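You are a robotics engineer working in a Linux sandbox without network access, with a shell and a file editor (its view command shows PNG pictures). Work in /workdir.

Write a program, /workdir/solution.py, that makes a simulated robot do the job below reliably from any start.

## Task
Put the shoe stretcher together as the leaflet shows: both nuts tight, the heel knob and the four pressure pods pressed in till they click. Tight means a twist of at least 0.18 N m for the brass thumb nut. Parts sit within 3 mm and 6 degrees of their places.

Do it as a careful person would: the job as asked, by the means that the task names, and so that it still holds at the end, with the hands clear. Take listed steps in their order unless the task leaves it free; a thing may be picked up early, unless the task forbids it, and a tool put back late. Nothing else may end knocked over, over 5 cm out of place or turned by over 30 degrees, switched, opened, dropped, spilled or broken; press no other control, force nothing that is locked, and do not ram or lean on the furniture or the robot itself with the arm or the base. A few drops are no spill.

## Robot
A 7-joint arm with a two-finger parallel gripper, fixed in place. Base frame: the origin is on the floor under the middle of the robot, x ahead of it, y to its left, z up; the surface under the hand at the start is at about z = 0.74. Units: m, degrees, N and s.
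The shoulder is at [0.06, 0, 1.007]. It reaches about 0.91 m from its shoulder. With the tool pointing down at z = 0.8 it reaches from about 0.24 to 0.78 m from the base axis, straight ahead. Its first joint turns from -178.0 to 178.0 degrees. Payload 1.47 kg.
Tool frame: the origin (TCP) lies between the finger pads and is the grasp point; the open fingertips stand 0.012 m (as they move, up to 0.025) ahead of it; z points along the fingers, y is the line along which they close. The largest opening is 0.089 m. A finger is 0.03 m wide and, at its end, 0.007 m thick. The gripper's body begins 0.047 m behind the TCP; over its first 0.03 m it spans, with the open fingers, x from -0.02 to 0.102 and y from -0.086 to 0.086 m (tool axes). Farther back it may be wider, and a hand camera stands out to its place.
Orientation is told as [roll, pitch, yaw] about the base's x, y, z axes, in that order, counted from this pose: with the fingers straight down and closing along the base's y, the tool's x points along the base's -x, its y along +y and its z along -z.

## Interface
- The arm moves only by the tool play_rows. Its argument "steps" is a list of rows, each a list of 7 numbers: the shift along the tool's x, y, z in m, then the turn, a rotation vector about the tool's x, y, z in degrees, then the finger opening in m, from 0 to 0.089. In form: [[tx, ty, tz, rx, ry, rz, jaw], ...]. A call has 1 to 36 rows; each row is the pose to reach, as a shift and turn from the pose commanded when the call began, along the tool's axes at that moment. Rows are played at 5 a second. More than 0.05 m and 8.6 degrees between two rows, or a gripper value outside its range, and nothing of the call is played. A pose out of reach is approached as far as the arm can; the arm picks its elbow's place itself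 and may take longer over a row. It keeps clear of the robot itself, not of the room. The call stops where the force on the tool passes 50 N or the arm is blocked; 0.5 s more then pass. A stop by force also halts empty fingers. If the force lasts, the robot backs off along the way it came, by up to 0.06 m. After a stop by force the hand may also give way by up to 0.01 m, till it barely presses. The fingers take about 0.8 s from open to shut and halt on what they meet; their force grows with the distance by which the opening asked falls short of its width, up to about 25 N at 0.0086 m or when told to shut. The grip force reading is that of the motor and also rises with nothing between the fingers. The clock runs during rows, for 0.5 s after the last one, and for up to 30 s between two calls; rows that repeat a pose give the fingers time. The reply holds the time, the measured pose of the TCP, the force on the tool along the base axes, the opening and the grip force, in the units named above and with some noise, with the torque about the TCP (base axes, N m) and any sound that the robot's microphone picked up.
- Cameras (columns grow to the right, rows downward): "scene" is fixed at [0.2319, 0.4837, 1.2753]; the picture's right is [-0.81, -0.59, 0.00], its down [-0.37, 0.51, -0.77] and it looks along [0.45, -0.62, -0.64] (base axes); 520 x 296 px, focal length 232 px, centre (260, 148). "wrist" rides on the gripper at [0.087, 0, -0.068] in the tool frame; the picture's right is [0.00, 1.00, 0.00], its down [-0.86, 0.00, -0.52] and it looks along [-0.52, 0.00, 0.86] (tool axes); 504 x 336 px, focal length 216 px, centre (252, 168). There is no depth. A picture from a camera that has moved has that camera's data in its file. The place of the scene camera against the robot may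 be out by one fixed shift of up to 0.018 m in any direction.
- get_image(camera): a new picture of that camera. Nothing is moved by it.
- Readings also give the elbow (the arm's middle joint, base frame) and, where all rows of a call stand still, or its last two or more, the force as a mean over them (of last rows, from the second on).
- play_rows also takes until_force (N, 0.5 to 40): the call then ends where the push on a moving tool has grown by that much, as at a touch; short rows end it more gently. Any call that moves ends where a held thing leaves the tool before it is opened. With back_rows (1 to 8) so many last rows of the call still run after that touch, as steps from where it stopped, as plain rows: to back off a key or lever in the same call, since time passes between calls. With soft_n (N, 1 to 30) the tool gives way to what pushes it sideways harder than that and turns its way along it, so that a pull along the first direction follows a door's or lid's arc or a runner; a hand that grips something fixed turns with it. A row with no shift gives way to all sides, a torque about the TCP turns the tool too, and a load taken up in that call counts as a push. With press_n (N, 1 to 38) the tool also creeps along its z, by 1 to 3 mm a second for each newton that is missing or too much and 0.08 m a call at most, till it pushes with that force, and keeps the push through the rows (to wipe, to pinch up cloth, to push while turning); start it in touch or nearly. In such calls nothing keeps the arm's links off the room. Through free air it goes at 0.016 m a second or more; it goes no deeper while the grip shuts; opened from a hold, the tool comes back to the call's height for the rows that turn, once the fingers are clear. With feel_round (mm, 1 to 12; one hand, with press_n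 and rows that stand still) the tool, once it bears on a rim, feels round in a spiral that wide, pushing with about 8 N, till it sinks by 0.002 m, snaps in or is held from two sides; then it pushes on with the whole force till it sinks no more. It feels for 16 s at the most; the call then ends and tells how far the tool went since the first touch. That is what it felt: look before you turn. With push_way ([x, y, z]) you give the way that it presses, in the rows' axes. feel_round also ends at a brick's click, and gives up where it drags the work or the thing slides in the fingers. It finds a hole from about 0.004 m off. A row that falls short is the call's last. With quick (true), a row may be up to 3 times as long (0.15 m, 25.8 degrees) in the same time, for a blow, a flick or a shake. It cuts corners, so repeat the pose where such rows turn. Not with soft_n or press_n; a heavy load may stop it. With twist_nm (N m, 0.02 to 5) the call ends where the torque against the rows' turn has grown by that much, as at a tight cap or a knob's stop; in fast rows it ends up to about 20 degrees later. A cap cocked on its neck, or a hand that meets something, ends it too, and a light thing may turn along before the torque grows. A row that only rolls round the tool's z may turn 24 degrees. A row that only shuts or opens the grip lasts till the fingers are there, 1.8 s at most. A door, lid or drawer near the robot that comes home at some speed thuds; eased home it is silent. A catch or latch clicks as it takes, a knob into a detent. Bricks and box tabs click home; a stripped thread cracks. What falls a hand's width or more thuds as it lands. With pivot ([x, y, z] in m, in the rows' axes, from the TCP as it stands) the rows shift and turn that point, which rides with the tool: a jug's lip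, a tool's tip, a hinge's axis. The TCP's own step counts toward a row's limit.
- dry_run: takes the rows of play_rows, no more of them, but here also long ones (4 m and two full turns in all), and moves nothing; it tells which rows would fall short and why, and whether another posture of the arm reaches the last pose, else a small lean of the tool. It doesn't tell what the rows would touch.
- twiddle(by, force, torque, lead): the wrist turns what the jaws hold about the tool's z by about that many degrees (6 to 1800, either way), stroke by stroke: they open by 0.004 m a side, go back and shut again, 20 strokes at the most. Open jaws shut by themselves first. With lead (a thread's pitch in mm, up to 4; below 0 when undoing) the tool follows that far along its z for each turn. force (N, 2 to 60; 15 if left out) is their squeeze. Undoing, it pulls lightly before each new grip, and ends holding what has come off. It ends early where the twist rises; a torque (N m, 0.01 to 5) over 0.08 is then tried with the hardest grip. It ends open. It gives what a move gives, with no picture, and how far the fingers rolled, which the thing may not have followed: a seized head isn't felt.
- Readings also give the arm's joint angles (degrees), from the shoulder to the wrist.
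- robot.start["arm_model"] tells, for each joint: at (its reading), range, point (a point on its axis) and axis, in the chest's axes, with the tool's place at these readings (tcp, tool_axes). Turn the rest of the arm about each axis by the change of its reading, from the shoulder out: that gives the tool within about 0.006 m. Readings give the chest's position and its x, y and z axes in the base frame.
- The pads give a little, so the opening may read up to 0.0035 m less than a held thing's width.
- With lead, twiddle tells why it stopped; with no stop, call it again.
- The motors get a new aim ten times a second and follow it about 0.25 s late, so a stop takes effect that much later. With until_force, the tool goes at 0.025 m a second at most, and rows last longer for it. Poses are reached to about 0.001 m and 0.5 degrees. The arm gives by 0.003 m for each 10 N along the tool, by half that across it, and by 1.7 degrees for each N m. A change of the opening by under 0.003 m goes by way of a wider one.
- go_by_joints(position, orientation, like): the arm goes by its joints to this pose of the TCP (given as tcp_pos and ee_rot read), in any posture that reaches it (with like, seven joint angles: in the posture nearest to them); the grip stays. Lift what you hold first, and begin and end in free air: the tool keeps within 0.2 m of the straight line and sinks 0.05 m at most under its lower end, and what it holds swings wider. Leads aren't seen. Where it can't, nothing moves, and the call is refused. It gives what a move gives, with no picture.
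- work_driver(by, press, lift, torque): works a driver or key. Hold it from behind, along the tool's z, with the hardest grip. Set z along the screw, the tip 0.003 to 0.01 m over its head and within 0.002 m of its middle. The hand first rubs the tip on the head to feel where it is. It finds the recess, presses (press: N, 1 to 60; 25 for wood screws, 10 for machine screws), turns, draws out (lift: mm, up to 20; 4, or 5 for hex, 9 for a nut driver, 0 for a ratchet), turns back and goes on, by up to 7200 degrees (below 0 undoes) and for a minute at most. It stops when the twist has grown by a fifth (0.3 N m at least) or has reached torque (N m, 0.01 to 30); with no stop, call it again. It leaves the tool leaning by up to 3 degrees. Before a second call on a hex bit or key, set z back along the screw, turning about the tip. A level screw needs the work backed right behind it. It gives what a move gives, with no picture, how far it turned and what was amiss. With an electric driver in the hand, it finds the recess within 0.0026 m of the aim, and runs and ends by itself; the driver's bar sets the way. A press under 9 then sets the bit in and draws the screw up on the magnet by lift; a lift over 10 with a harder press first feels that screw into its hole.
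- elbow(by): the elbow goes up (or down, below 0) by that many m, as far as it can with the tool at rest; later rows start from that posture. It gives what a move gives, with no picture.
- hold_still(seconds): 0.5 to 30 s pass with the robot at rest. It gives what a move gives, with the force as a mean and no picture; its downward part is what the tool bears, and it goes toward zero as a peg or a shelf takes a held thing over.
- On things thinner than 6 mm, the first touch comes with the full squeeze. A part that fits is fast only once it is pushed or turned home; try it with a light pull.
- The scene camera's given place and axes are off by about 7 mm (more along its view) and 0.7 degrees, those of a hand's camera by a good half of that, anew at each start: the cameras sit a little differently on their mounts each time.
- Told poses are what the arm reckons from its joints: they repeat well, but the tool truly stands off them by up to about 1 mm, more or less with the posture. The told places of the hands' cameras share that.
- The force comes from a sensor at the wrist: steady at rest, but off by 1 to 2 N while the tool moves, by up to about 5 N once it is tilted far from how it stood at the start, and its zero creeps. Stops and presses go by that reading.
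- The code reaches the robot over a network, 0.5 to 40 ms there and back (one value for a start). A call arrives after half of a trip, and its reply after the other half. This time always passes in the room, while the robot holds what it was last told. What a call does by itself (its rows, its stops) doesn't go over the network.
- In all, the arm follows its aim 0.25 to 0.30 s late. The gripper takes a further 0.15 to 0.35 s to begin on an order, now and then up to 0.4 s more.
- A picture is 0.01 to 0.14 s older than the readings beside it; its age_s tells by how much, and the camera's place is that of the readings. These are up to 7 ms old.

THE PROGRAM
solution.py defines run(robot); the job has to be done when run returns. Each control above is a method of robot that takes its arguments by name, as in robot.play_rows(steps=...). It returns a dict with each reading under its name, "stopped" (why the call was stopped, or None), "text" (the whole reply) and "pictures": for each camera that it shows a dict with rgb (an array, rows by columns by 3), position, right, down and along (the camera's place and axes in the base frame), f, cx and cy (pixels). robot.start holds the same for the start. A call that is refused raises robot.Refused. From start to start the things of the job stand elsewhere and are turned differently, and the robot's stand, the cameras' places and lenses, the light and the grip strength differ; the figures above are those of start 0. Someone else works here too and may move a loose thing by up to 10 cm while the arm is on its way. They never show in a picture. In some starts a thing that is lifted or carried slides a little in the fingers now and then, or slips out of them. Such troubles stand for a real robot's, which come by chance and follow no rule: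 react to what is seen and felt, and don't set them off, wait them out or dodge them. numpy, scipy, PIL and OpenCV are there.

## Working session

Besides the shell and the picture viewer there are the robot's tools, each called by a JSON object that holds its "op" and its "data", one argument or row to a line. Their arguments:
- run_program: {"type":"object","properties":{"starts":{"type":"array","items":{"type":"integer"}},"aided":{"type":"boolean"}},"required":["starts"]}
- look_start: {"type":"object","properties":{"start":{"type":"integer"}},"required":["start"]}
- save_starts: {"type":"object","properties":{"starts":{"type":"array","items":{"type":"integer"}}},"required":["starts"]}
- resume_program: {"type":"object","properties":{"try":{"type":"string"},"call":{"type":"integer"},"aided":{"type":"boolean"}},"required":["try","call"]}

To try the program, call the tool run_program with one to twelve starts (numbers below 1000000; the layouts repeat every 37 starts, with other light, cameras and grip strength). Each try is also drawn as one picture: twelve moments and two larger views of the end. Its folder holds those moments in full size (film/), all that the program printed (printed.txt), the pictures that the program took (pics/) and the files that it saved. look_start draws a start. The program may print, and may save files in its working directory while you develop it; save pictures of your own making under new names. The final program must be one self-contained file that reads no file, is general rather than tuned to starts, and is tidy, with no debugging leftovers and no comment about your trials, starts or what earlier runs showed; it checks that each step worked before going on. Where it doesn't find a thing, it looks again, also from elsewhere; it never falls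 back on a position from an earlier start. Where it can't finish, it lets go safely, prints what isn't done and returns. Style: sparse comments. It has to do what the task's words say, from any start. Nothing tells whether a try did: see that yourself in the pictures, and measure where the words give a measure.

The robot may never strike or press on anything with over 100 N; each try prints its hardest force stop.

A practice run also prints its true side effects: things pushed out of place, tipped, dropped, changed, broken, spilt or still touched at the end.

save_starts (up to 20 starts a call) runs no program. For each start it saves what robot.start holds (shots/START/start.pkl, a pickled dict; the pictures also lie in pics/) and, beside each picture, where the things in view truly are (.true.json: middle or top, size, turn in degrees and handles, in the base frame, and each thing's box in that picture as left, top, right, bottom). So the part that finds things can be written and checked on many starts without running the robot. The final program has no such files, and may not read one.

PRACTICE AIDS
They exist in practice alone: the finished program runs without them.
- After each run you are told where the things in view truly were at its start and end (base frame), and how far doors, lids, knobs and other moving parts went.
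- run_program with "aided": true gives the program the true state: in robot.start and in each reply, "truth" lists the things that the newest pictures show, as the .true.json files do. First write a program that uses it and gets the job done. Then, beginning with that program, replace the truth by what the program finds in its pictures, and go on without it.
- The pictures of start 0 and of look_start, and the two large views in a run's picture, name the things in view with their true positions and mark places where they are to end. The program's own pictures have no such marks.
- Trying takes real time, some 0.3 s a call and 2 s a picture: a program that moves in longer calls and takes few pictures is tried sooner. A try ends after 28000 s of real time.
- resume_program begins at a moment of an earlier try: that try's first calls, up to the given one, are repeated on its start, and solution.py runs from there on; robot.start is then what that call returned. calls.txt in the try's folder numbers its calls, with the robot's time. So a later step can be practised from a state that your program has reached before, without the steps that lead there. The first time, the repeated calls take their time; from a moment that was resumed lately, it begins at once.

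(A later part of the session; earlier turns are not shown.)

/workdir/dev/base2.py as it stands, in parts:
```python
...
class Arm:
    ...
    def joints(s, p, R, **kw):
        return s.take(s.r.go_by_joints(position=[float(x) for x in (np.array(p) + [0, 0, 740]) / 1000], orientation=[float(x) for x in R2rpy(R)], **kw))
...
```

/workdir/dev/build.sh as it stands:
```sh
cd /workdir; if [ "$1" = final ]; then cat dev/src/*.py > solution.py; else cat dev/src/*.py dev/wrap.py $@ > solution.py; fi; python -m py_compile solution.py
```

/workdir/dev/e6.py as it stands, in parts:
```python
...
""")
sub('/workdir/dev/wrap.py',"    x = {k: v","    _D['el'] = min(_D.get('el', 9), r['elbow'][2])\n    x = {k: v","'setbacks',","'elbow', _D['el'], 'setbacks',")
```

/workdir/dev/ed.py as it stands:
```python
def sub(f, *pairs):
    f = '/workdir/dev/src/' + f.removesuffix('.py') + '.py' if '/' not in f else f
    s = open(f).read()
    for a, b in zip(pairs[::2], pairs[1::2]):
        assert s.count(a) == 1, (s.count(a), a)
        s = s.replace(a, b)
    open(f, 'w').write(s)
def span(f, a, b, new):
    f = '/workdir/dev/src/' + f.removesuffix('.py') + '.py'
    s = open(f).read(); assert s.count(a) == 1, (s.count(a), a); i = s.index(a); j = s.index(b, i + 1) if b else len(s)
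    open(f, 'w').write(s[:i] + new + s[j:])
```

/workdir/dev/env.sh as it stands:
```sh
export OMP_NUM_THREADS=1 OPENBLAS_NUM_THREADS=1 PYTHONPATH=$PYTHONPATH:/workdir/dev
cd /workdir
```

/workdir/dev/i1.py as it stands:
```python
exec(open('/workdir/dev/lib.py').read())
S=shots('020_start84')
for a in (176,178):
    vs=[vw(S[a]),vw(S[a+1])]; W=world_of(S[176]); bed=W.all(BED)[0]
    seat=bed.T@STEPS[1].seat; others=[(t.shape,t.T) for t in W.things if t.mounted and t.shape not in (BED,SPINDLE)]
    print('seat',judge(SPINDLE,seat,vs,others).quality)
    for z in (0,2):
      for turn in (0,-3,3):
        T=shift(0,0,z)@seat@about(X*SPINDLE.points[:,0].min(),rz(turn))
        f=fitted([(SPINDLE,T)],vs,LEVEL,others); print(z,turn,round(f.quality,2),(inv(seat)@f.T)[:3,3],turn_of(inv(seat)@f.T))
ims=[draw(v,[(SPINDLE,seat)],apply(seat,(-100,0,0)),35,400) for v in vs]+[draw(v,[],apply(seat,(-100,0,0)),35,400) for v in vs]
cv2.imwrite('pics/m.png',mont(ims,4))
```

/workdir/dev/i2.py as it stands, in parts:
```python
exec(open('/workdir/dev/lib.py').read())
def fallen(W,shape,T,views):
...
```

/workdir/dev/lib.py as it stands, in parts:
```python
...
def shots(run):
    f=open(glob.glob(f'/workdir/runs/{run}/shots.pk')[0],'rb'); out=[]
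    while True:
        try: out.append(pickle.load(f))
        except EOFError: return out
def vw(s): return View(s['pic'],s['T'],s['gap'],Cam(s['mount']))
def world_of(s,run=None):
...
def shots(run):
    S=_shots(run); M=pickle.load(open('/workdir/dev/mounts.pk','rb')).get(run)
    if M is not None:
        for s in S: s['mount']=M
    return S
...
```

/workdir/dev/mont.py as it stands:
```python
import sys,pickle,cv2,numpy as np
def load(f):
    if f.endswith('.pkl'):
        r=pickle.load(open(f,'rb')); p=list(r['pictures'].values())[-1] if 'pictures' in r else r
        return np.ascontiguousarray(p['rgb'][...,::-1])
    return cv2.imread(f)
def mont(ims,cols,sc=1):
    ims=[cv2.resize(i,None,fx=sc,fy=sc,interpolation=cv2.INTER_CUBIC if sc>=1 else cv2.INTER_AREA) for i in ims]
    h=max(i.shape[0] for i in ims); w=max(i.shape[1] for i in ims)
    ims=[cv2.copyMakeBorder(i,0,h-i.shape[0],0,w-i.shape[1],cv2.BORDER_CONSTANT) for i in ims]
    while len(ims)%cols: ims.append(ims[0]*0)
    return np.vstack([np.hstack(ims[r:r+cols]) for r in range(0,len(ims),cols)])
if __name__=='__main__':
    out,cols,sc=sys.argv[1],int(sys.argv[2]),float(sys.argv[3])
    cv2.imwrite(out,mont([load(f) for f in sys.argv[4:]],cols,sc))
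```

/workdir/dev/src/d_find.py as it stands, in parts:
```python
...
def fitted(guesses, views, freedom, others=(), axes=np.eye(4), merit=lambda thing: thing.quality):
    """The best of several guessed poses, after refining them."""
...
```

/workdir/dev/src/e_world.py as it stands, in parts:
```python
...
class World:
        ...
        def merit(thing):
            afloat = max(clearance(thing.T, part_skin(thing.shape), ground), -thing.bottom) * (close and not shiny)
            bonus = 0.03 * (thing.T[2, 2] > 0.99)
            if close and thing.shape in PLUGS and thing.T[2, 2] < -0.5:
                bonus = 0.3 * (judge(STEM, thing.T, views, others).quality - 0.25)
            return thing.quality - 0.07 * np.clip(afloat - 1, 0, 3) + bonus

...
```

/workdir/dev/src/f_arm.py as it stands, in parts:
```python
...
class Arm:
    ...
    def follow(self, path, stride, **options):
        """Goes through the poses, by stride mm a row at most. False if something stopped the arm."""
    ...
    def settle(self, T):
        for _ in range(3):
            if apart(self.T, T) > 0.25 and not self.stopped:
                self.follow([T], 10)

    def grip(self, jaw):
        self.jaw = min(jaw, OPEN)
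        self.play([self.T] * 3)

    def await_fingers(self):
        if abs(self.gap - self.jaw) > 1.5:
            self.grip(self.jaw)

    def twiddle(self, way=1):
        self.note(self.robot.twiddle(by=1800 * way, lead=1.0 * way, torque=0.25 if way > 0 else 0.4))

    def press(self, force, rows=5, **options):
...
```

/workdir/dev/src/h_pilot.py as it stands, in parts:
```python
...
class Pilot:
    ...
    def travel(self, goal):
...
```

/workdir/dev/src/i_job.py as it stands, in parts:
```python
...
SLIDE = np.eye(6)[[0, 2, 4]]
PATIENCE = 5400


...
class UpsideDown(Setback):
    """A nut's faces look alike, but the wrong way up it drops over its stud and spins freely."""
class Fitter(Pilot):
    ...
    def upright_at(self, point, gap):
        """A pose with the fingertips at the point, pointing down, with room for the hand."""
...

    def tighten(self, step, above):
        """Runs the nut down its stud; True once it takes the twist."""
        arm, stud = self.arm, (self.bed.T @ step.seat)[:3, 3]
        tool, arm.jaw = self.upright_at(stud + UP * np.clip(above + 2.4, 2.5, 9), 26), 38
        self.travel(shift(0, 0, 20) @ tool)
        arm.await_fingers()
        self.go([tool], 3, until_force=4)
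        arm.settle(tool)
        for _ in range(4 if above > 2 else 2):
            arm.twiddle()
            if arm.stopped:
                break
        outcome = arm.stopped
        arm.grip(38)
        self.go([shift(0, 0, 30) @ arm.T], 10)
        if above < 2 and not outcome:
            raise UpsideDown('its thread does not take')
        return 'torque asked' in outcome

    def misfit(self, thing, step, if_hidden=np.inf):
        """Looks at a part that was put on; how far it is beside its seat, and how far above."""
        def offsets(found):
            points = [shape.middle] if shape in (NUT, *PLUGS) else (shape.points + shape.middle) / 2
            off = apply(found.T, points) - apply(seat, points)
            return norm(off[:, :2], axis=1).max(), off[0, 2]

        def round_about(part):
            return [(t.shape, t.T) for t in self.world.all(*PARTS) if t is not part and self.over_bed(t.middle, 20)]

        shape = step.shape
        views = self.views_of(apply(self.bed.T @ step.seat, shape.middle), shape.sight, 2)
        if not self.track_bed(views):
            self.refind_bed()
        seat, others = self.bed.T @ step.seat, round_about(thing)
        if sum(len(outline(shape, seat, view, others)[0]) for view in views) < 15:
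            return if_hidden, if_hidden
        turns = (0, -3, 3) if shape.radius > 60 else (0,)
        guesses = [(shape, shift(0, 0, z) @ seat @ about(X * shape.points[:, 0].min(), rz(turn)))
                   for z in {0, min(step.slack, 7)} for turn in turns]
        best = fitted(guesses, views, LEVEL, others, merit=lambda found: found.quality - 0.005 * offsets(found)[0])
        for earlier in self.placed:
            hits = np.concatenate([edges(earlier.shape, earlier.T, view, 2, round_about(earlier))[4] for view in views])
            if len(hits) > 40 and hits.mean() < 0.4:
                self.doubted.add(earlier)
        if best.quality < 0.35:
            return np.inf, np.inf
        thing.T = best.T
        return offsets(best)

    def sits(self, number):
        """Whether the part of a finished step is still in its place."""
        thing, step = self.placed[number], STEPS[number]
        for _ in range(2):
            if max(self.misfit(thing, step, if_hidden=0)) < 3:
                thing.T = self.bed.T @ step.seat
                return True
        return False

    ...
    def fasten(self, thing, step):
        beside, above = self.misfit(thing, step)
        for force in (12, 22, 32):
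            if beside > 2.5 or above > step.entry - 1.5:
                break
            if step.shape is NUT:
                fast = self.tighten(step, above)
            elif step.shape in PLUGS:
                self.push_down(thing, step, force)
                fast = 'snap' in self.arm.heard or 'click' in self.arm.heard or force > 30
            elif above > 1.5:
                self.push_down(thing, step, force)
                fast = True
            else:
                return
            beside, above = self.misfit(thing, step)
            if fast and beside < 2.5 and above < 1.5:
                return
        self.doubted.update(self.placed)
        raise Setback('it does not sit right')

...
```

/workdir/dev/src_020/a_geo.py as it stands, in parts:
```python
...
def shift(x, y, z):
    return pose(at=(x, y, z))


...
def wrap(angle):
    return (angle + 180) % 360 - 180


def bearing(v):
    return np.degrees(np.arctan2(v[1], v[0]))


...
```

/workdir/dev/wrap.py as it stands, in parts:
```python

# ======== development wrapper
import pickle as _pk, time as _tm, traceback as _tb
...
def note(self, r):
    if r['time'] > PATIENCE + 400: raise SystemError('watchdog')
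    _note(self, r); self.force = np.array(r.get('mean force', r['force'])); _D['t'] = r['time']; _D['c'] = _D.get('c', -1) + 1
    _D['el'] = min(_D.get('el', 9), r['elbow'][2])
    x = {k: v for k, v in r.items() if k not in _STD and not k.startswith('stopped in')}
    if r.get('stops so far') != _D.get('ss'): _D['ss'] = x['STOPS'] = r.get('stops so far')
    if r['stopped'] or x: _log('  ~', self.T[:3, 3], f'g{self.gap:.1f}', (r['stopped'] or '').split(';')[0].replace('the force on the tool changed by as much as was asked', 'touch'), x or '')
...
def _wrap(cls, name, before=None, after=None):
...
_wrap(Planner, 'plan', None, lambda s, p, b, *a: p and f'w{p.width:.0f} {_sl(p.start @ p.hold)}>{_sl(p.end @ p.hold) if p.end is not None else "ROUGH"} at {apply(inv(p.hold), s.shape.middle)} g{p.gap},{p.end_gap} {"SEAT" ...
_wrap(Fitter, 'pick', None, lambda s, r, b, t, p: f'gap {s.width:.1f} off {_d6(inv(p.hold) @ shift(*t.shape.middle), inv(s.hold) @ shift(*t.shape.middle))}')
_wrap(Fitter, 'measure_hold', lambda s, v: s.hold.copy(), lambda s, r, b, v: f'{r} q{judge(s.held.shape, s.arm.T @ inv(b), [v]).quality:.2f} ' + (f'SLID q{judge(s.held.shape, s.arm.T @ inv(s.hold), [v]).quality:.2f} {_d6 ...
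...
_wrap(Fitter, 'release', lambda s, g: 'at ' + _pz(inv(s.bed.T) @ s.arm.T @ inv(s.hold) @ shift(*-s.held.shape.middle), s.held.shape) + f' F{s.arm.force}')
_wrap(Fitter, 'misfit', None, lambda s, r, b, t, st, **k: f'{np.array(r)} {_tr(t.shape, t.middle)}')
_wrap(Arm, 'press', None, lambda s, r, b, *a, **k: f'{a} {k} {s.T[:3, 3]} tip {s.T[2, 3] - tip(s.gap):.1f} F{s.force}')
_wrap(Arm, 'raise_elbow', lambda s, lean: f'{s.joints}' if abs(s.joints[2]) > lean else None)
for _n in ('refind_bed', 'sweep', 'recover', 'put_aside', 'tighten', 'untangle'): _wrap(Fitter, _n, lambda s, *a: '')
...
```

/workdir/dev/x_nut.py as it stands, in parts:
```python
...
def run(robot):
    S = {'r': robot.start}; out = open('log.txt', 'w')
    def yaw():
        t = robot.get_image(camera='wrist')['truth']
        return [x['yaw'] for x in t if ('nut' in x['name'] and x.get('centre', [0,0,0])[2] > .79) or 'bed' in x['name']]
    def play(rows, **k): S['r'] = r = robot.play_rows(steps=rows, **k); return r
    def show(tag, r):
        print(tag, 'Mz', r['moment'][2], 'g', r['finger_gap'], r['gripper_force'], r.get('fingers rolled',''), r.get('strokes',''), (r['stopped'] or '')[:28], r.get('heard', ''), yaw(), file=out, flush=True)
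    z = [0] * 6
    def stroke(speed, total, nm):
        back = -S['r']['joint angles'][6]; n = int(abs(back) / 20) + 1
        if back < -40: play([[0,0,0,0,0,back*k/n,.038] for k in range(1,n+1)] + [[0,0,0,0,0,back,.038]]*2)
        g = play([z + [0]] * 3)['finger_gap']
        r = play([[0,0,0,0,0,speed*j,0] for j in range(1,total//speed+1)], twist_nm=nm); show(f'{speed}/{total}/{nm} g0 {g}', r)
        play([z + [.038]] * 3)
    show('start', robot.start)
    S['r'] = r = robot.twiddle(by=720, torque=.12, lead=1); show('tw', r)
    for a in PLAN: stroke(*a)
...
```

```bash
cd /workdir; cat runs/025_start63/log.txt
```

```text
start Mz -0.05 g 0.0383 0.0 900.0 6   [-48.0, 106.0]
tw Mz -0.05 g 0.0383 0.1 133.0 3 the twist at the wrist rose   [-48.0, -76.0]
1/36/0.15 g0 0.0251 Mz -0.06 g 0.0251 20.9   stopped in row 10: the torqu  [-48.0, -81.0]
1/36/0.2 g0 0.0251 Mz -0.03 g 0.0251 20.2   stopped in row 8: the torque  [-48.0, -86.0]
1/36/0.25 g0 0.0251 Mz 0.14 g 0.0257 20.4     [-48.0, -88.0]
1/36/0.25 g0 0.0261 Mz 0.06 g 0.0261 20.8     [-48.0, -89.0]
3/90/0.25 g0 0.0261 Mz 0.07 g 0.0261 20.6     [-48.0, -90.0]
3/90/0.25 g0 0.0261 Mz 0.08 g 0.0261 21.4     [-48.0, -91.0]
6/90/0.25 g0 0.0257 Mz 0.11 g 0.0257 21.1     [-48.0, -91.0]
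6/90/0.25 g0 0.0257 Mz 0.11 g 0.0257 21.1     [-48.0, -91.0]
12/96/0.25 g0 0.0257 Mz 0.02 g 0.0261 20.6     [-48.0, -92.0]
12/96/0.25 g0 0.0257 Mz 0.02 g 0.0261 20.9     [-48.0, -92.0]
24/96/0.25 g0 0.0257 Mz 0.02 g 0.0261 21.2     [-48.0, -92.0]
24/96/0.25 g0 0.0257 Mz 0.03 g 0.0261 20.9     [-48.0, -92.0]
1/36/0.2 g0 0.0257 Mz 0.09 g 0.0261 21.1     [-48.0, -93.0]
1/36/0.2 g0 0.0251 Mz 0.12 g 0.0257 21.2     [-48.0, -94.0]
2/36/0.2 g0 0.0257 Mz -0.05 g 0.0251 20.9   stopped in row 14: the torqu  [-48.0, -94.0]
2/36/0.22 g0 0.0251 Mz 0.1 g 0.0257 20.7     [-48.0, -94.0]
2/60/0.25 g0 0.0257 Mz 0.09 g 0.0257 21.1     [-48.0, -95.0]
```

```bash
cd /workdir; . dev/env.sh; python - <<'E'
from ed import *
sub('f_arm', """torque=0.25 if way > 0 else 0.4))
""", """torque=0.12 if way > 0 else 0.4))

    def wring(self, torque):
        \"\"\"One slow stroke with the hardest grip on what is between the open fingers; whether it met that twist.\"\"\"
        jaw = self.jaw
        self.follow([self.T @ rz(min(0, 70 - self.joints[6]))], 10)
        self.grip(0)
        self.play([self.T @ rz(angle) for angle in range(2, 73, 2)], twist_nm=torque)
        met = 'torque grew' in self.stopped
        self.grip(jaw)
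        return met
""")
span('i_job', '    def tighten(', '    def misfit(', '''    def tighten(self, step, above):
        """Runs the nut down its stud and wrings it tight; False if it is not felt to come home."""
        def wring(torque):
            self.go([shift(*stud + UP * (2.5 + tip(26))) @ rz(bearing(arm.T[:3, 0])) @ DOWN], 3)
            return arm.wring(torque)

        arm, stud = self.arm, (self.bed.T @ step.seat)[:3, 3]
        tool, arm.jaw = self.upright_at(stud + UP * np.clip(above + 2.4, 2.5, 9), 26), 38
        self.travel(shift(0, 0, 20) @ tool)
        arm.await_fingers()
        self.go([tool], 3, until_force=4)
        arm.settle(tool)
        for _ in range(3 if above > 2 else 1):
            arm.twiddle()
            if arm.stopped:
                break
        home = wring(0.12) or wring(0.12)
        if home and not sum(wring(1.5 * TIGHT) for _ in range(3)) and not any(wring(TIGHT) for _ in range(5)):
            print('A thumb nut is as tight as the fingers can turn it, which may be less than is asked.')
        self.go([shift(0, 0, 30) @ arm.T], 10)
        if above < 1.5 and not home:
            raise UpsideDown('its thread does not take')
        return home

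''')
sub('i_job', "PATIENCE = 5400\n", "TIGHT = 0.185\nPATIENCE = 5400\n")
sub('/workdir/dev/wrap.py', "_wrap(Arm, 'raise_elbow'", "_wrap(Arm, 'wring', None, lambda s, r, b, q: f'{q:.2f} {r} j7 {s.joints[6]}')\n_wrap(Arm, 'raise_elbow'",
 "f'gap {s.width:.1f} off", "f'N{_D[\"N\"]} gap {s.width:.1f} off", "_D['t'] = r['time'];", "_D['t'] = r['time']; _D['N'] = r['gripper_force'];")
E
cat > dev/x_nuts.py <<'E'

del STEPS[8:]
E
sh dev/build.sh dev/x_nuts.py; grep -n "stopped" dev/src/*.py | grep -v 'if arm.stopped\|if self.stopped' | cut -c1-170
```

```text
dev/src/f_arm.py:112:        self.T, self.gap, self.stopped = tool_pose(reply), reply['finger_gap'] * 1000, reply['stopped'] or ''
dev/src/f_arm.py:126:        """Goes through the poses, by stride mm a row at most. False if something stopped the arm."""
dev/src/f_arm.py:143:            if apart(self.T, T) > 0.25 and not self.stopped:
dev/src/f_arm.py:163:        met = 'torque grew' in self.stopped
dev/src/h_pilot.py:51:        if self.held and ('left the tool' in self.arm.stopped or self.arm.gap < self.width - 4):
dev/src/h_pilot.py:62:            if self.arm.stopped:
dev/src/i_job.py:348:        print(f'Not done: {left}. It stopped because {reason}.')
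```

{"op": "run_program", "data": {
  "starts": [63,22,26,53,60,91],
  "aided": true
}}

```text
start 63: the program ran to its end; ended at 1000 s after 420 calls; force stops 0; side effects: none; picture: runs/026_start63/film.png
truly, at the start (base frame, m): stretcher bed middle [0.424, 0.343, 0.776], turned -48.0 degrees; brass wedge middle [0.22, 0.276, 0.753], turned 137.0 degrees; screw spindle middle [0.572, 0.355, 0.76], turned -40.0 degrees; heel block middle [0.273, 0.643, 0.762], turned 68.0 degrees; hinge link middle [0.77, 0.213, 0.754], turned -79.0 degrees; left toe block middle [0.192, 0.538, 0.758], turned -55.0 degrees; right toe block middle [0.144, 0.457, 0.758], turned -37.0 degrees; brass thumb nut middle [0.717, 0.117, 0.745], turned 71.0 degrees; blue pressure pod middle [0.613, 0.17, 0.75], turned -75.0 degrees; orange pressure pod middle [0.408, 0.149, 0.75], turned 122.0 degrees; brass thumb nut middle [0.627, 0.419, 0.745], turned -84.0 degrees; blue pressure pod middle [0.672, 0.078, 0.75], turned 57.0 degrees; orange pressure pod middle [0.311, 0.218, 0.75], turned 33.0 degrees; heel knob middle [0.503, 0.108, 0.751], turned 104.0 degrees; spindle rest middle [0.569, 0.356, 0.752], turned -40.0 degrees; pod rack middle [0.589, 0.024, 0.747], turned -45.0 degrees
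truly, at the end (base frame, m): stretcher bed middle [0.424, 0.343, 0.776], turned -48.0 degrees; screw spindle middle [0.382, 0.39, 0.773], turned -48.0 degrees; heel block middle [0.356, 0.42, 0.777], turned -48.0 degrees; hinge link middle [0.439, 0.326, 0.794], turned -48.0 degrees; left toe block middle [0.5, 0.301, 0.773], turned -49.0 degrees; right toe block middle [0.457, 0.263, 0.773], turned -48.0 degrees; brass thumb nut middle [0.42, 0.308, 0.803], turned 68.0 degrees; brass thumb nut middle [0.459, 0.343, 0.803], turned -76.0 degrees; orange pressure pod middle [0.311, 0.218, 0.75], turned 33.0 degrees; spindle rest middle [0.57, 0.358, 0.752], turned -39.0 degrees; leaflet middle [0.705, 0.611, 0.873], turned -37.0 degrees
time 999.9 pics 112 elbow 1.0681 setbacks 0

start 22: the program ran to its end; ended at 922 s after 368 calls; force stops 0; side effects: none; picture: runs/026_start22/film.png
truly, at the start (base frame, m): stretcher bed middle [0.437, 0.406, 0.776], turned -44.0 degrees; brass wedge middle [0.361, 0.638, 0.753], turned 132.0 degrees; screw spindle middle [0.539, 0.454, 0.76], turned -45.0 degrees; heel block middle [0.151, 0.767, 0.762], turned 24.0 degrees; hinge link middle [0.65, 0.189, 0.754], turned -79.0 degrees; left toe block middle [0.193, 0.627, 0.758], turned -25.0 degrees; right toe block middle [0.114, 0.521, 0.758], turned -20.0 degrees; brass thumb nut middle [0.748, 0.203, 0.745], turned -1.0 degrees; blue pressure pod middle [0.602, 0.491, 0.75], turned -176.0 degrees; brass thumb nut middle [0.532, 0.037, 0.745], turned -168.0 degrees; blue pressure pod middle [0.651, 0.287, 0.75], turned -14.0 degrees; orange pressure pod middle [0.382, 0.209, 0.75], turned -80.0 degrees; heel knob middle [0.764, 0.273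, 0.751], turned 86.0 degrees
truly, at the end (base frame, m): stretcher bed middle [0.437, 0.406, 0.776], turned -44.0 degrees; brass wedge middle [0.491, 0.354, 0.768], turned -44.0 degrees; screw spindle middle [0.393, 0.449, 0.773], turned -44.0 degrees; heel block middle [0.364, 0.477, 0.777], turned -44.0 degrees; hinge link middle [0.455, 0.389, 0.794], turned -43.0 degrees; left toe block middle [0.517, 0.369, 0.773], turned -44.0 degrees; right toe block middle [0.477, 0.328, 0.773], turned -44.0 degrees; brass thumb nut middle [0.473, 0.408, 0.803], turned 1.0 degrees; blue pressure pod middle [0.602, 0.491, 0.75], turned -176.0 degrees; brass thumb nut middle [0.437, 0.37, 0.803], turned -173.0 degrees; spindle rest middle [0.536, 0.456, 0.752], turned -45.0 degrees; leaflet middle [0.749, 0.624, 0.873], turned -28.0 degrees; link rest middle [0.65, 0.189, 0.745], turned -79.0 degrees
time 921.9 pics 98 elbow 1.059 setbacks 0

start 26: the program ran to its end; ended at 898 s after 378 calls; force stops 0; side effects: none; picture: runs/026_start26/film.png
truly, at the start (base frame, m): stretcher bed middle [0.424, 0.343, 0.776], turned -48.0 degrees; brass wedge middle [0.22, 0.276, 0.753], turned 137.0 degrees; screw spindle middle [0.572, 0.355, 0.76], turned -40.0 degrees; heel block middle [0.273, 0.643, 0.762], turned 68.0 degrees; hinge link middle [0.77, 0.213, 0.754], turned -79.0 degrees; left toe block middle [0.192, 0.538, 0.758], turned -55.0 degrees; right toe block middle [0.144, 0.457, 0.758], turned -37.0 degrees; brass thumb nut middle [0.717, 0.117, 0.745], turned 71.0 degrees; blue pressure pod middle [0.613, 0.17, 0.75], turned -75.0 degrees; brass thumb nut middle [0.627, 0.419, 0.745], turned -84.0 degrees; blue pressure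 pod middle [0.672, 0.078, 0.75], turned 57.0 degrees; orange pressure pod middle [0.311, 0.218, 0.75], turned 33.0 degrees
truly, at the end (base frame, m): stretcher bed middle [0.424, 0.343, 0.776], turned -48.0 degrees; brass wedge middle [0.473, 0.287, 0.768], turned -49.0 degrees; screw spindle middle [0.383, 0.39, 0.773], turned -48.0 degrees; heel block middle [0.356, 0.419, 0.777], turned -48.0 degrees; hinge link middle [0.44, 0.325, 0.794], turned -48.0 degrees; left toe block middle [0.5, 0.3, 0.773], turned -48.0 degrees; right toe block middle [0.457, 0.262, 0.773], turned -48.0 degrees; brass thumb nut middle [0.42, 0.308, 0.803], turned 67.0 degrees; blue pressure pod middle [0.613, 0.17, 0.75], turned -75.0 degrees; brass thumb nut middle [0.459, 0.343, 0.803], turned -100.0 degrees; blue pressure pod middle [0.672, 0.078, 0.75], turned 57.0 degrees; orange pressure pod middle [0.311, 0.218, 0.75], turned 33.0 degrees; spindle rest middle [0.57, 0.357, 0.752], turned -39.0 degrees; leaflet middle [0.705, 0.611, 0.873], turned -37.0 degrees
The spindle is not seen to sit in its place.
time 898.0 pics 98 elbow 1.0858 setbacks 0

start 53: the program ran to its end; ended at 1013 s after 434 calls; force stops 0; side effects: none; picture: runs/026_start53/film.png
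truly, at the start (base frame, m): stretcher bed middle [0.415, -0.124, 0.776], turned 96.0 degrees; brass wedge middle [0.518, 0.112, 0.753], turned 175.0 degrees; screw spindle middle [0.612, -0.075, 0.76], turned -94.0 degrees; heel block middle [0.558, 0.196, 0.762], turned 161.0 degrees; hinge link middle [0.64, -0.424, 0.754], turned -124.0 degrees; left toe block middle [0.481, 0.263, 0.758], turned -92.0 degrees; right toe block middle [0.395, 0.22, 0.758], turned -98.0 degrees; brass thumb nut middle [0.543, -0.199, 0.745], turned -68.0 degrees; blue pressure pod middle [0.65, -0.355, 0.75], turned 133.0 degrees; orange pressure pod middle [0.594, -0.278, 0.75], turned -147.0 degrees; heel knob middle [0.279, -0.435, 0.751], turned -96.0 degrees; spindle rest middle [0.612, -0.072, 0.752], turned -94.0 degrees
truly, at the end (base frame, m): stretcher bed middle [0.415, -0.124, 0.776], turned 96.0 degrees; brass wedge middle [0.407, -0.05, 0.768], turned 96.0 degrees; screw spindle middle [0.421, -0.186, 0.773], turned 96.0 degrees; heel block middle [0.425, -0.226, 0.777], turned 96.0 degrees; hinge link middle [0.412, -0.101, 0.794], turned -84.0 degrees; left toe block middle [0.378, -0.045, 0.773], turned 95.0 degrees; right toe block middle [0.436, -0.04, 0.773], turned 95.0 degrees; brass thumb nut middle [0.438, -0.098, 0.803], turned 155.0 degrees; brass thumb nut middle [0.387, -0.103, 0.803], turned -84.0 degrees; blue pressure pod middle [0.65, -0.355, 0.75], turned 133.0 degrees; orange pressure pod middle [0.594, -0.278, 0.75], turned -147.0 degrees; heel knob middle [0.279, -0.435, 0.751], turned -96.0 degrees; pod rack middle [0.383, -0.4, 0.747], turned -90.0 degrees; spindle rest middle [0.613, -0.072, 0.752], turned -93.0 degrees; link rest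 middle [0.64, -0.424, 0.745], turned -124.0 degrees; leaflet middle [0.873, -0.076, 0.873], turned -71.0 degrees
time 1012.5 pics 121 elbow 1.0649 setbacks 1

start 60: the program ran to its end; ended at 827 s after 348 calls; force stops 0; side effects: none; picture: runs/026_start60/film.png
truly, at the start (base frame, m): stretcher bed middle [0.395, -0.004, 0.776], turned -82.0 degrees; brass wedge middle [0.694, 0.233, 0.753], turned 101.0 degrees; screw spindle middle [0.589, -0.006, 0.76], turned -75.0 degrees; heel block middle [0.557, 0.253, 0.762], turned -136.0 degrees; hinge link middle [0.457, -0.251, 0.754], turned -102.0 degrees; left toe block middle [0.44, 0.293, 0.758], turned -104.0 degrees; right toe block middle [0.304, 0.261, 0.758], turned -67.0 degrees; brass thumb nut middle [0.501, -0.385, 0.745], turned 135.0 degrees; blue pressure pod middle [0.333, -0.261, 0.75], turned 53.0 degrees; orange pressure pod middle [0.415, -0.331, 0.75], turned 102.0 degrees; brass thumb nut middle [0.277, -0.236, 0.745], turned -179.0 degrees; blue pressure pod middle [0.251, -0.372, 0.75], turned 140.0 degrees; orange pressure pod middle [0.491, -0.435, 0.75], turned -5.0 degrees; heel knob middle [0.613, -0.449, 0.751], turned -28.0 degrees; spindle rest middle [0.588, -0.003, 0.752], turned -75.0 degrees; link rest middle [0.457, -0.251, 0.745], turned -102.0 degrees
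truly, at the end (base frame, m): stretcher bed middle [0.395, -0.004, 0.776], turned -82.0 degrees; screw spindle middle [0.385, 0.057, 0.773], turned -82.0 degrees; heel block middle [0.38, 0.097, 0.777], turned -82.0 degrees; hinge link middle [0.399, -0.027, 0.794], turned -83.0 degrees; left toe block middle [0.435, -0.081, 0.773], turned -82.0 degrees; right toe block middle [0.378, -0.089, 0.773], turned -82.0 degrees; brass thumb nut middle [0.373, -0.031, 0.803], turned 123.0 degrees; blue pressure pod middle [0.333, -0.261, 0.75], turned 53.0 degrees; brass thumb nut middle [0.424, -0.023, 0.803], turned 175.0 degrees; blue pressure pod middle [0.251, -0.372, 0.75], turned 140.0 degrees; spindle rest middle [0.588, -0.003, 0.752], turned -75.0 degrees; link rest middle [0.457, -0.251, 0.745], turned -102.0 degrees
time 826.7 pics 88 elbow 1.09 setbacks 0

start 91: the program ran to its end; ended at 851 s after 345 calls; force stops 0; side effects: none; picture: runs/026_start91/film.png
truly, at the start (base frame, m): stretcher bed middle [0.459, -0.088, 0.776], turned -77.0 degrees; brass wedge middle [0.293, 0.24, 0.753], turned -105.0 degrees; screw spindle middle [0.599, 0.011, 0.76], turned -93.0 degrees; heel block middle [0.744, 0.291, 0.762], turned 162.0 degrees; hinge link middle [0.607, -0.292, 0.754], turned -93.0 degrees; left toe block middle [0.501, 0.252, 0.758], turned -82.0 degrees; right toe block middle [0.4, 0.293, 0.758], turned -81.0 degrees; brass thumb nut middle [0.708, -0.136, 0.745], turned -39.0 degrees; blue pressure pod middle [0.393, -0.501, 0.75], turned 42.0 degrees; orange pressure pod middle [0.54, -0.325, 0.75], turned 67.0 degrees; brass thumb nut middle [0.315, -0.192, 0.745], turned -71.0 degrees; blue pressure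 pod middle [0.632, -0.408, 0.75], turned 111.0 degrees; orange pressure pod middle [0.303, -0.382, 0.75], turned -177.0 degrees; heel knob middle [0.56, -0.371, 0.751], turned 164.0 degrees; pod rack middle [0.383, -0.35, 0.747], turned -90.0 degrees; link rest middle [0.607, -0.292, 0.745], turned -93.0 degrees
truly, at the end (base frame, m): stretcher bed middle [0.459, -0.088, 0.776], turned -77.0 degrees; screw spindle middle [0.446, -0.028, 0.773], turned -77.0 degrees; heel block middle [0.436, 0.011, 0.777], turned -78.0 degrees; hinge link middle [0.463, -0.111, 0.794], turned -77.0 degrees; left toe block middle [0.505, -0.162, 0.773], turned -77.0 degrees; right toe block middle [0.448, -0.175, 0.773], turned -78.0 degrees; brass thumb nut middle [0.439, -0.117, 0.803], turned -65.0 degrees; brass thumb nut middle [0.489, -0.106, 0.803], turned -60.0 degrees; spindle rest middle [0.599, 0.014, 0.752], turned -93.0 degrees; link rest middle [0.607, -0.292, 0.745], turned -93.0 degrees; leaflet middle [0.874, -0.151, 0.873], turned -91.0 degrees
time 851.4 pics 88 elbow 1.0788 setbacks 0
```

```bash
cd /workdir; cat > dev/nuts.py <<'E'
import glob,re,sys
for r in sorted(glob.glob('/workdir/runs/'+sys.argv[1]+'*')):
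    L=open(r+'/log.txt').read().split('\n')
    out=[]; y=None; pend=None; N=0
    for l in L:
        if ' tighten ' in l and '!!' not in l: pend=y; out.append('|')
        m=re.search(r"pick -> N(\S+)",l)
        if m: N=m.group(1)
        m=re.search(r"rolled': (-?\d+).0, 'strokes': (\d+)",l)
        if m: out.append(m.group(1)+'/'+m.group(2)+'T'*('torque asked' in l))
        m=re.search(r"wring -> 0(\S+) (\w)",l)
        if m: out.append(m.group(1)+m.group(2))
        m=re.search(r"misfit.* yaw (\S+)",l)
        if m:
            y=float(m.group(1))
            if pend is not None: out.append(f'D{(y-pend+180)%360-180:.0f}'); pend=None
    T='\n'.join(L)
    print(r.split('start')[1],'N',N,'snaps',T.count('snap'),'slips',T.count('left the tool'),'!!',T.count('!!'),'crack'*('crack' in T),' '.join(out)[:220])
E
python dev/nuts.py 026
```

```text
22 N 21.7 snaps 0 slips 0 !! 0  | 1070/7 900/6 183/4T .12T .28F .28F .28F .18T D-15 | 1060/7 900/6 207/4T .12T .28T .28F .28F D-17
26 N 21.1 snaps 0 slips 0 !! 0  | 1090/7 900/6 132/3T .12T .28T .28T .28T D-13 | 1050/7 890/6 225/4T .12T .28T .28T .28F D-16
53 N 23.3 snaps 0 slips 2 !! 1  | 1090/7 900/6 134/3T .12T .28F .28T .28F D-15 | 1090/7 880/6 207/4T .12T .28F .28F .28F .18T D-17
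60 N 27.6 snaps 0 slips 0 !! 0  | 1020/7 900/6 207/4T .12T .28T .28T .28T D-16 | 1030/7 940/6 183/4T .12T .28T .28T .28T D-19
63 N 21.4 snaps 0 slips 1 !! 0  | 1090/7 900/6 133/3T .12T .28F .28F .28F .18T D-14 | 1050/7 890/6 220/4T .12T .28F .28F .28F .18T D-15
91 N 28.0 snaps 0 slips 0 !! 0  | 1050/7 910/6 165/4T .12T .28T .28T .28T D-15 | 1050/7 900/6 208/4T .12T .28T .28F .28T D-22
```

```bash
cd /workdir; grep -A5 'sits spindle' runs/026_start26/log.txt | sed 's/  */ /g' | cut -c1-150; grep 'torque\|wring' runs/026_start26/log.txt | sed 's/  */ /g' | cut -c1-110 | head -12;  grep 'torque\|wring' runs/026_start91/log.txt | sed 's/  */ /g' | cut -c1-110 | head -9; c=$(grep -m1 'torque asked' runs/026_start26/log.txt | awk '{print $2}'); echo $c
python - <<'E'
s=open('/workdir/dev/x_nut.py').read()
s=s[:s.index("    S['r'] = r = robot.twiddle(by=720")]+'''    for a in [(2,72,.278)]*3+[(1,36,.278)]*2: stroke(*a)
    for k in range(4):
        S['r'] = r = robot.twiddle(by=180, torque=.27, force=60); show('tw', r)
    for a in [(2,72,.5)]*3+[(2,72,.185)]*3: stroke(*a)
'''
open('/workdir/solution.py','w').write(s)
E
```

```text
 879.4 c364 #92 sits spindle
 884.4 c368 #94 track_bed -> True [ 0.1 -0.7] 0.02 
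 884.4 c368 #94 misfit -> [ 4. -4.4] TRUE d[3.9 0.2 4.4] yaw -48.0 tilt 11 
 889.6 c372 #96 track_bed -> True [ 0. -0.1] 0.02 
 889.6 c372 #96 misfit -> [ 4.7 -4.8] TRUE d[4.5 0. 4.8] yaw -48.0 tilt 11 
 889.6 c372 #96 sits heel block
 580.2 c273 #78 ~ [459.9 341.5 89.2] g39.5 the twist at the wrist rose to the torque asked for {'fingers rolle
 587.7 c277 #78 ~ [459.8 341.3 85.4] g25.2 stopped in row 6: the torque grew by the amount asked 
 589.2 c278 #78 wring -> 0.12 True j7 80.3 
 598.5 c282 #78 ~ [459.4 341.6 85.4] g25.5 stopped in row 13: the torque grew by the amount asked 
 600.0 c283 #78 wring -> 0.28 True j7 93.5 
 608.2 c287 #78 ~ [459.3 341.7 85.1] g25.2 stopped in row 13: the torque grew by the amount asked 
 609.8 c288 #78 wring -> 0.28 True j7 93.9 
 617.8 c292 #78 ~ [459.6 341.3 85.3] g25.2 stopped in row 13: the torque grew by the amount asked 
 619.3 c293 #78 wring -> 0.28 True j7 93.9 
 833.0 c335 #88 ~ [420.3 306.8 88.1] g39.5 the twist at the wrist rose to the torque asked for {'fingers rolle
 838.3 c339 #88 ~ [420.3 306.5 85.4] g25.2 stopped in row 3: the torque grew by the amount asked 
 839.8 c340 #88 wring -> 0.12 True j7 -17.8 
 547.6 c247 #70 ~ [ 489.8 -104.7 83.9] g38.7 the twist at the wrist rose to the torque asked for {'fingers rol
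 555.7 c251 #70 ~ [ 489.4 -105.2 85. ] g25.6 stopped in row 7: the torque grew by the amount asked 
 557.2 c252 #70 wring -> 0.12 True j7 81.6 
 565.4 c256 #70 ~ [ 489.9 -105.2 85.2] g25.3 stopped in row 9: the torque grew by the amount asked 
 567.0 c257 #70 wring -> 0.28 True j7 86.2 
 573.9 c261 #70 ~ [ 489.9 -104.9 85.2] g25.3 stopped in row 9: the torque grew by the amount asked 
 575.5 c262 #70 wring -> 0.28 True j7 86.6 
 583.2 c266 #70 ~ [ 490. -104.9 85.2] g25.3 stopped in row 12: the torque grew by the amount asked 
 584.8 c267 #70 wring -> 0.28 True j7 91.0 
c273
```

{"op": "resume_program", "data": {
  "try": "026_start26",
  "call": 273,
  "aided": true
}}

```text
start 26: the program ran to its end; ended at 796 s after 61 calls; force stops 0; side effects: none; picture: runs/027_start26/film.png
truly, at the start (base frame, m): stretcher bed middle [0.424, 0.343, 0.776], turned -48.0 degrees; brass wedge middle [0.22, 0.276, 0.753], turned 137.0 degrees; screw spindle middle [0.572, 0.355, 0.76], turned -40.0 degrees; heel block middle [0.273, 0.643, 0.762], turned 68.0 degrees; hinge link middle [0.77, 0.213, 0.754], turned -79.0 degrees; left toe block middle [0.192, 0.538, 0.758], turned -55.0 degrees; right toe block middle [0.144, 0.457, 0.758], turned -37.0 degrees; brass thumb nut middle [0.717, 0.117, 0.745], turned 71.0 degrees; blue pressure pod middle [0.613, 0.17, 0.75], turned -75.0 degrees; brass thumb nut middle [0.627, 0.419, 0.745], turned -84.0 degrees; blue pressure pod middle [0.672, 0.078, 0.75], turned 57.0 degrees; orange pressure pod middle [0.311, 0.218, 0.75], turned 33.0 degrees
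truly, at the end (base frame, m): stretcher bed middle [0.424, 0.343, 0.776], turned -48.0 degrees; brass wedge middle [0.473, 0.287, 0.768], turned -49.0 degrees; screw spindle middle [0.383, 0.39, 0.773], turned -48.0 degrees; heel block middle [0.356, 0.419, 0.777], turned -48.0 degrees; hinge link middle [0.44, 0.325, 0.794], turned -49.0 degrees; left toe block middle [0.5, 0.3, 0.773], turned -48.0 degrees; right toe block middle [0.457, 0.262, 0.773], turned -48.0 degrees; brass thumb nut middle [0.459, 0.342, 0.803], turned -106.0 degrees; orange pressure pod middle [0.311, 0.218, 0.75], turned 33.0 degrees; spindle rest middle [0.57, 0.357, 0.752], turned -39.0 degrees; leaflet middle [0.705, 0.611, 0.873], turned -37.0 degrees; pod rack middle [0.589, 0.024, 0.747], turned -45.0 degrees
```

```bash
cd /workdir; grep -B1 -m1 ' tighten' runs/026_start26/log.txt | cut -c1-120; cat runs/027_start26/log.txt; . dev/env.sh; sed -i "s/020_start84/026_start26/; s/for a in (176,178)/for a in (92,)/; s/S\[176\]/S[92]/" dev/i1.py; python dev/i1.py
```

```text
 423.8 c267 #78   misfit -> [0.6 5.3] TRUE d[-0.4  1.2  0.3] yaw -87.0 tilt 0 
 423.8 c267 #78   tighten 
start Mz -0.01 g 0.0395 0.1 132.0 3 the twist at the wrist rose   [-48.0, -90.0]
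2/72/0.278 g0 0.026 Mz -0.04 g 0.0255 20.8   stopped in row 17: the torqu  [-48.0, -100.0]
2/72/0.278 g0 0.0255 Mz 0.13 g 0.026 21.2     [-48.0, -101.0]
2/72/0.278 g0 0.0252 Mz -0.02 g 0.0255 21.0   stopped in row 3: the torque  [-48.0, -101.0]
1/36/0.278 g0 0.0255 Mz 0.18 g 0.0255 21.1     [-48.0, -103.0]
1/36/0.278 g0 0.0255 Mz 0.09 g 0.0255 21.4   stopped in row 12: the torqu  [-48.0, -103.0]
tw Mz -0.01 g 0.0384 0.1 180.0 2   [-48.0, -104.0]
tw Mz -0.01 g 0.0389 0.1 180.0 2   [-48.0, -105.0]
tw Mz -0.01 g 0.0384 0.0 180.0 3   [-48.0, -105.0]
tw Mz 0.0 g 0.0389 0.0 180.0 3   [-48.0, -106.0]
2/72/0.5 g0 0.0 Mz 0.0 g 0.0 16.9   stopped in row 3: the held t  [-48.0, -106.0]
2/72/0.5 g0 0.0 Mz 0.0 g 0.0 16.6     [-48.0, -106.0]
2/72/0.5 g0 0.0 Mz 0.0 g 0.0 17.5     [-48.0, -106.0]
2/72/0.185 g0 0.0 Mz 0.01 g 0.0 16.6     [-48.0, -106.0]
2/72/0.185 g0 0.0 Mz 0.0 g 0.0 17.1     [-48.0, -106.0]
2/72/0.185 g0 0.0 Mz 0.01 g 0.0 17.3     [-48.0, -106.0]
seat 0.580691378745459
0 0 0.74 [-3.54 -2.2  -4.42] [0.   0.   0.14]
0 -3 0.55 [-1.58 -5.29 -2.46] [ 0.    0.   -1.96]
0 3 0.62 [-2.49  2.27 -2.84] [0.  0.  1.9]
2 0 0.74 [-3.54 -2.2  -4.4 ] [0.   0.   0.14]
2 -3 0.55 [-1.59 -5.31 -2.48] [ 0.    0.   -1.96]
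2 3 0.62 [-2.43  2.27 -2.81] [0.   0.   1.89]
```

View /workdir/pics/m.png

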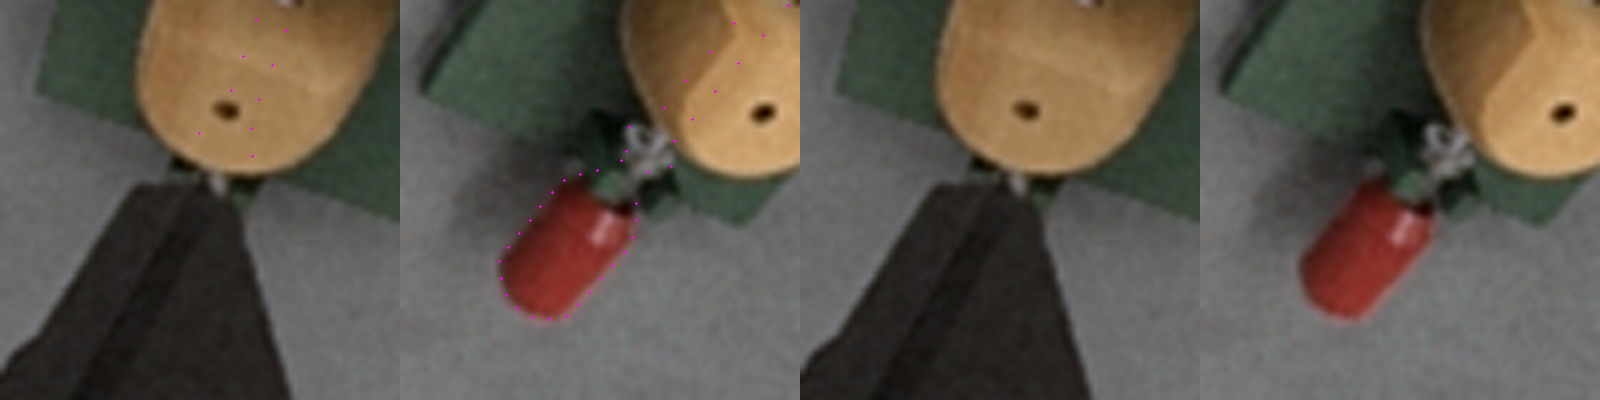

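```bash
cd /workdir; . dev/env.sh; python - <<'E'
from ed import *
sub('f_arm', "for angle in range(2, 73, 2)]", "for angle in range(1, 37)]", "min(0, 70 - self.joints[6])", "min(0, 100 - self.joints[6])")
sub('i_job', "sum(wring(1.5 * TIGHT) for _ in range(3))", "sum(wring(1.5 * TIGHT) for _ in range(7))",
"""        def round_about(part):
""", """        def merit(found):
            beside, above = offsets(found)
            return found.quality - 0.005 * beside - max(0.005 * above, -0.05 * above)

        def round_about(part):
""",
"""        best = fitted(guesses, views, LEVEL, others, merit=lambda found: found.quality - 0.005 * offsets(found)[0])
""", """        best = max(fitted([(shape, seat)], views, FLAT, others), fitted(guesses, views, LEVEL, others, merit=merit),
                   key=merit)
""",
"def misfit(self, thing, step, if_hidden=np.inf):", "def misfit(self, thing, step, turned=0, if_hidden=np.inf):",
"shape.middle), shape.sight, 2)", "shape.middle), shape.sight, 2, turned)",
"""        for _ in range(2):
            if max(self.misfit(thing, step, if_hidden=0)) < 3:""", """        for turned in (0, 80, -80):
            if max(self.misfit(thing, step, turned, if_hidden=0)) < 3:""",
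"""        beside, above = self.misfit(thing, step)
        for force in (12, 22, 32):
""", """        beside, above = self.misfit(thing, step)
        if beside > 2.5:
            beside, above = self.misfit(thing, step, turned=80)
        for force in (12, 22, 32):
""")
sub('/workdir/dev/wrap.py', "t, st, **k:", "t, st, *a, **k:")
E
cat > dev/i3.py <<'E'
exec(open('/workdir/dev/lib.py').read())
# replay misfit views; prints those that differ from the logged result
tot=0
for r in sum((runs(p) for p in sys.argv[1:]),[]):
    S=shots(r); L=open(f'runs/{r}/log.txt').read().split('\n'); k=-1; sit=None
    for l in L:
        if '========' in l: k+=1; sit=None
        if ' sits ' in l: sit=[s.shape.name for s in STEPS].index(l.split(' sits ')[1].strip())
        if 'inspect' in l: sit=None
        if 'misfit ->' in l:
            n=int(re.search(r'#(\d+)',l).group(1)); step=STEPS[k if sit is None else sit]
            old=np.array([float(x) for x in re.search(r'-> \[(.*?)\]',l).group(1).split()])
            F=Fitter.__new__(Fitter); F.world=W=world_of(S[n-1]); F.bed=W.all(BED)[0]; F.held=None; F.placed=[]; F.doubted=set()
            vs=[vw(S[n-2]),vw(S[n-1])]; F.views_of=lambda *a:vs; F.refind_bed=lambda:None
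            th=min(W.all(step.shape),key=lambda t:norm(t.T[:3,3]-(F.bed.T@step.seat)[:3,3]))
            res=np.array(F.misfit(th,step)); tot+=1
            if res[0]>1.7 or old[0]>2 or abs(res[1]-max(old[1],0))>1.0: print(r[-2:],n,step.shape.name,old,res.round(1))
print(tot)
E
time python dev/i3.py '026*' '022_start5*' '019_start5*'
```

```text
26 22 wedge [4.  1.5] [4.  1.5]
26 54 left toe block [ 0.5 -1.3] [ 0.5 -1.3]
26 94 spindle [ 4.  -4.4] [2.9 0. ]
26 96 spindle [ 4.7 -4.8] [3.3 0. ]
26 98 heel block [ 0.3 -1.1] [ 0.3 -1.1]
63 46 left toe block [ 0.4 -1.2] [ 0.4 -1.2]
63 94 link [0.3 5.6] [1.5 1.1]
63 106 thumb nut [ 0.7 -1.5] [ 0.7 -1.5]
63 110 spindle [2.  0.5] [2.  0.5]
91 86 spindle [ 1.3 -1.5] [2.2 0. ]
59 22 wedge [3.7 2. ] [3.7 2. ]
59 96 thumb nut [ 0.3 -1. ] [ 0.3 -1. ]
59 146 orange pod [ 1.1 -1.5] [ 1.1 -1.5]
59 150 spindle [ 1.6 -0.6] [1.8 0. ]
54 137 orange pod [inf inf] [inf inf]
54 183 spindle [1.9 0.3] [1.8 0. ]
55 22 wedge [ 0.7 -1.2] [ 0.7 -1.2]
55 139 spindle [ 1.6 -1.3] [2.3 0. ]
56 139 spindle [1.8 0.7] [1.8 0.7]
265
real	2m7.396s
user	1m57.809s
sys	0m0.949s
```

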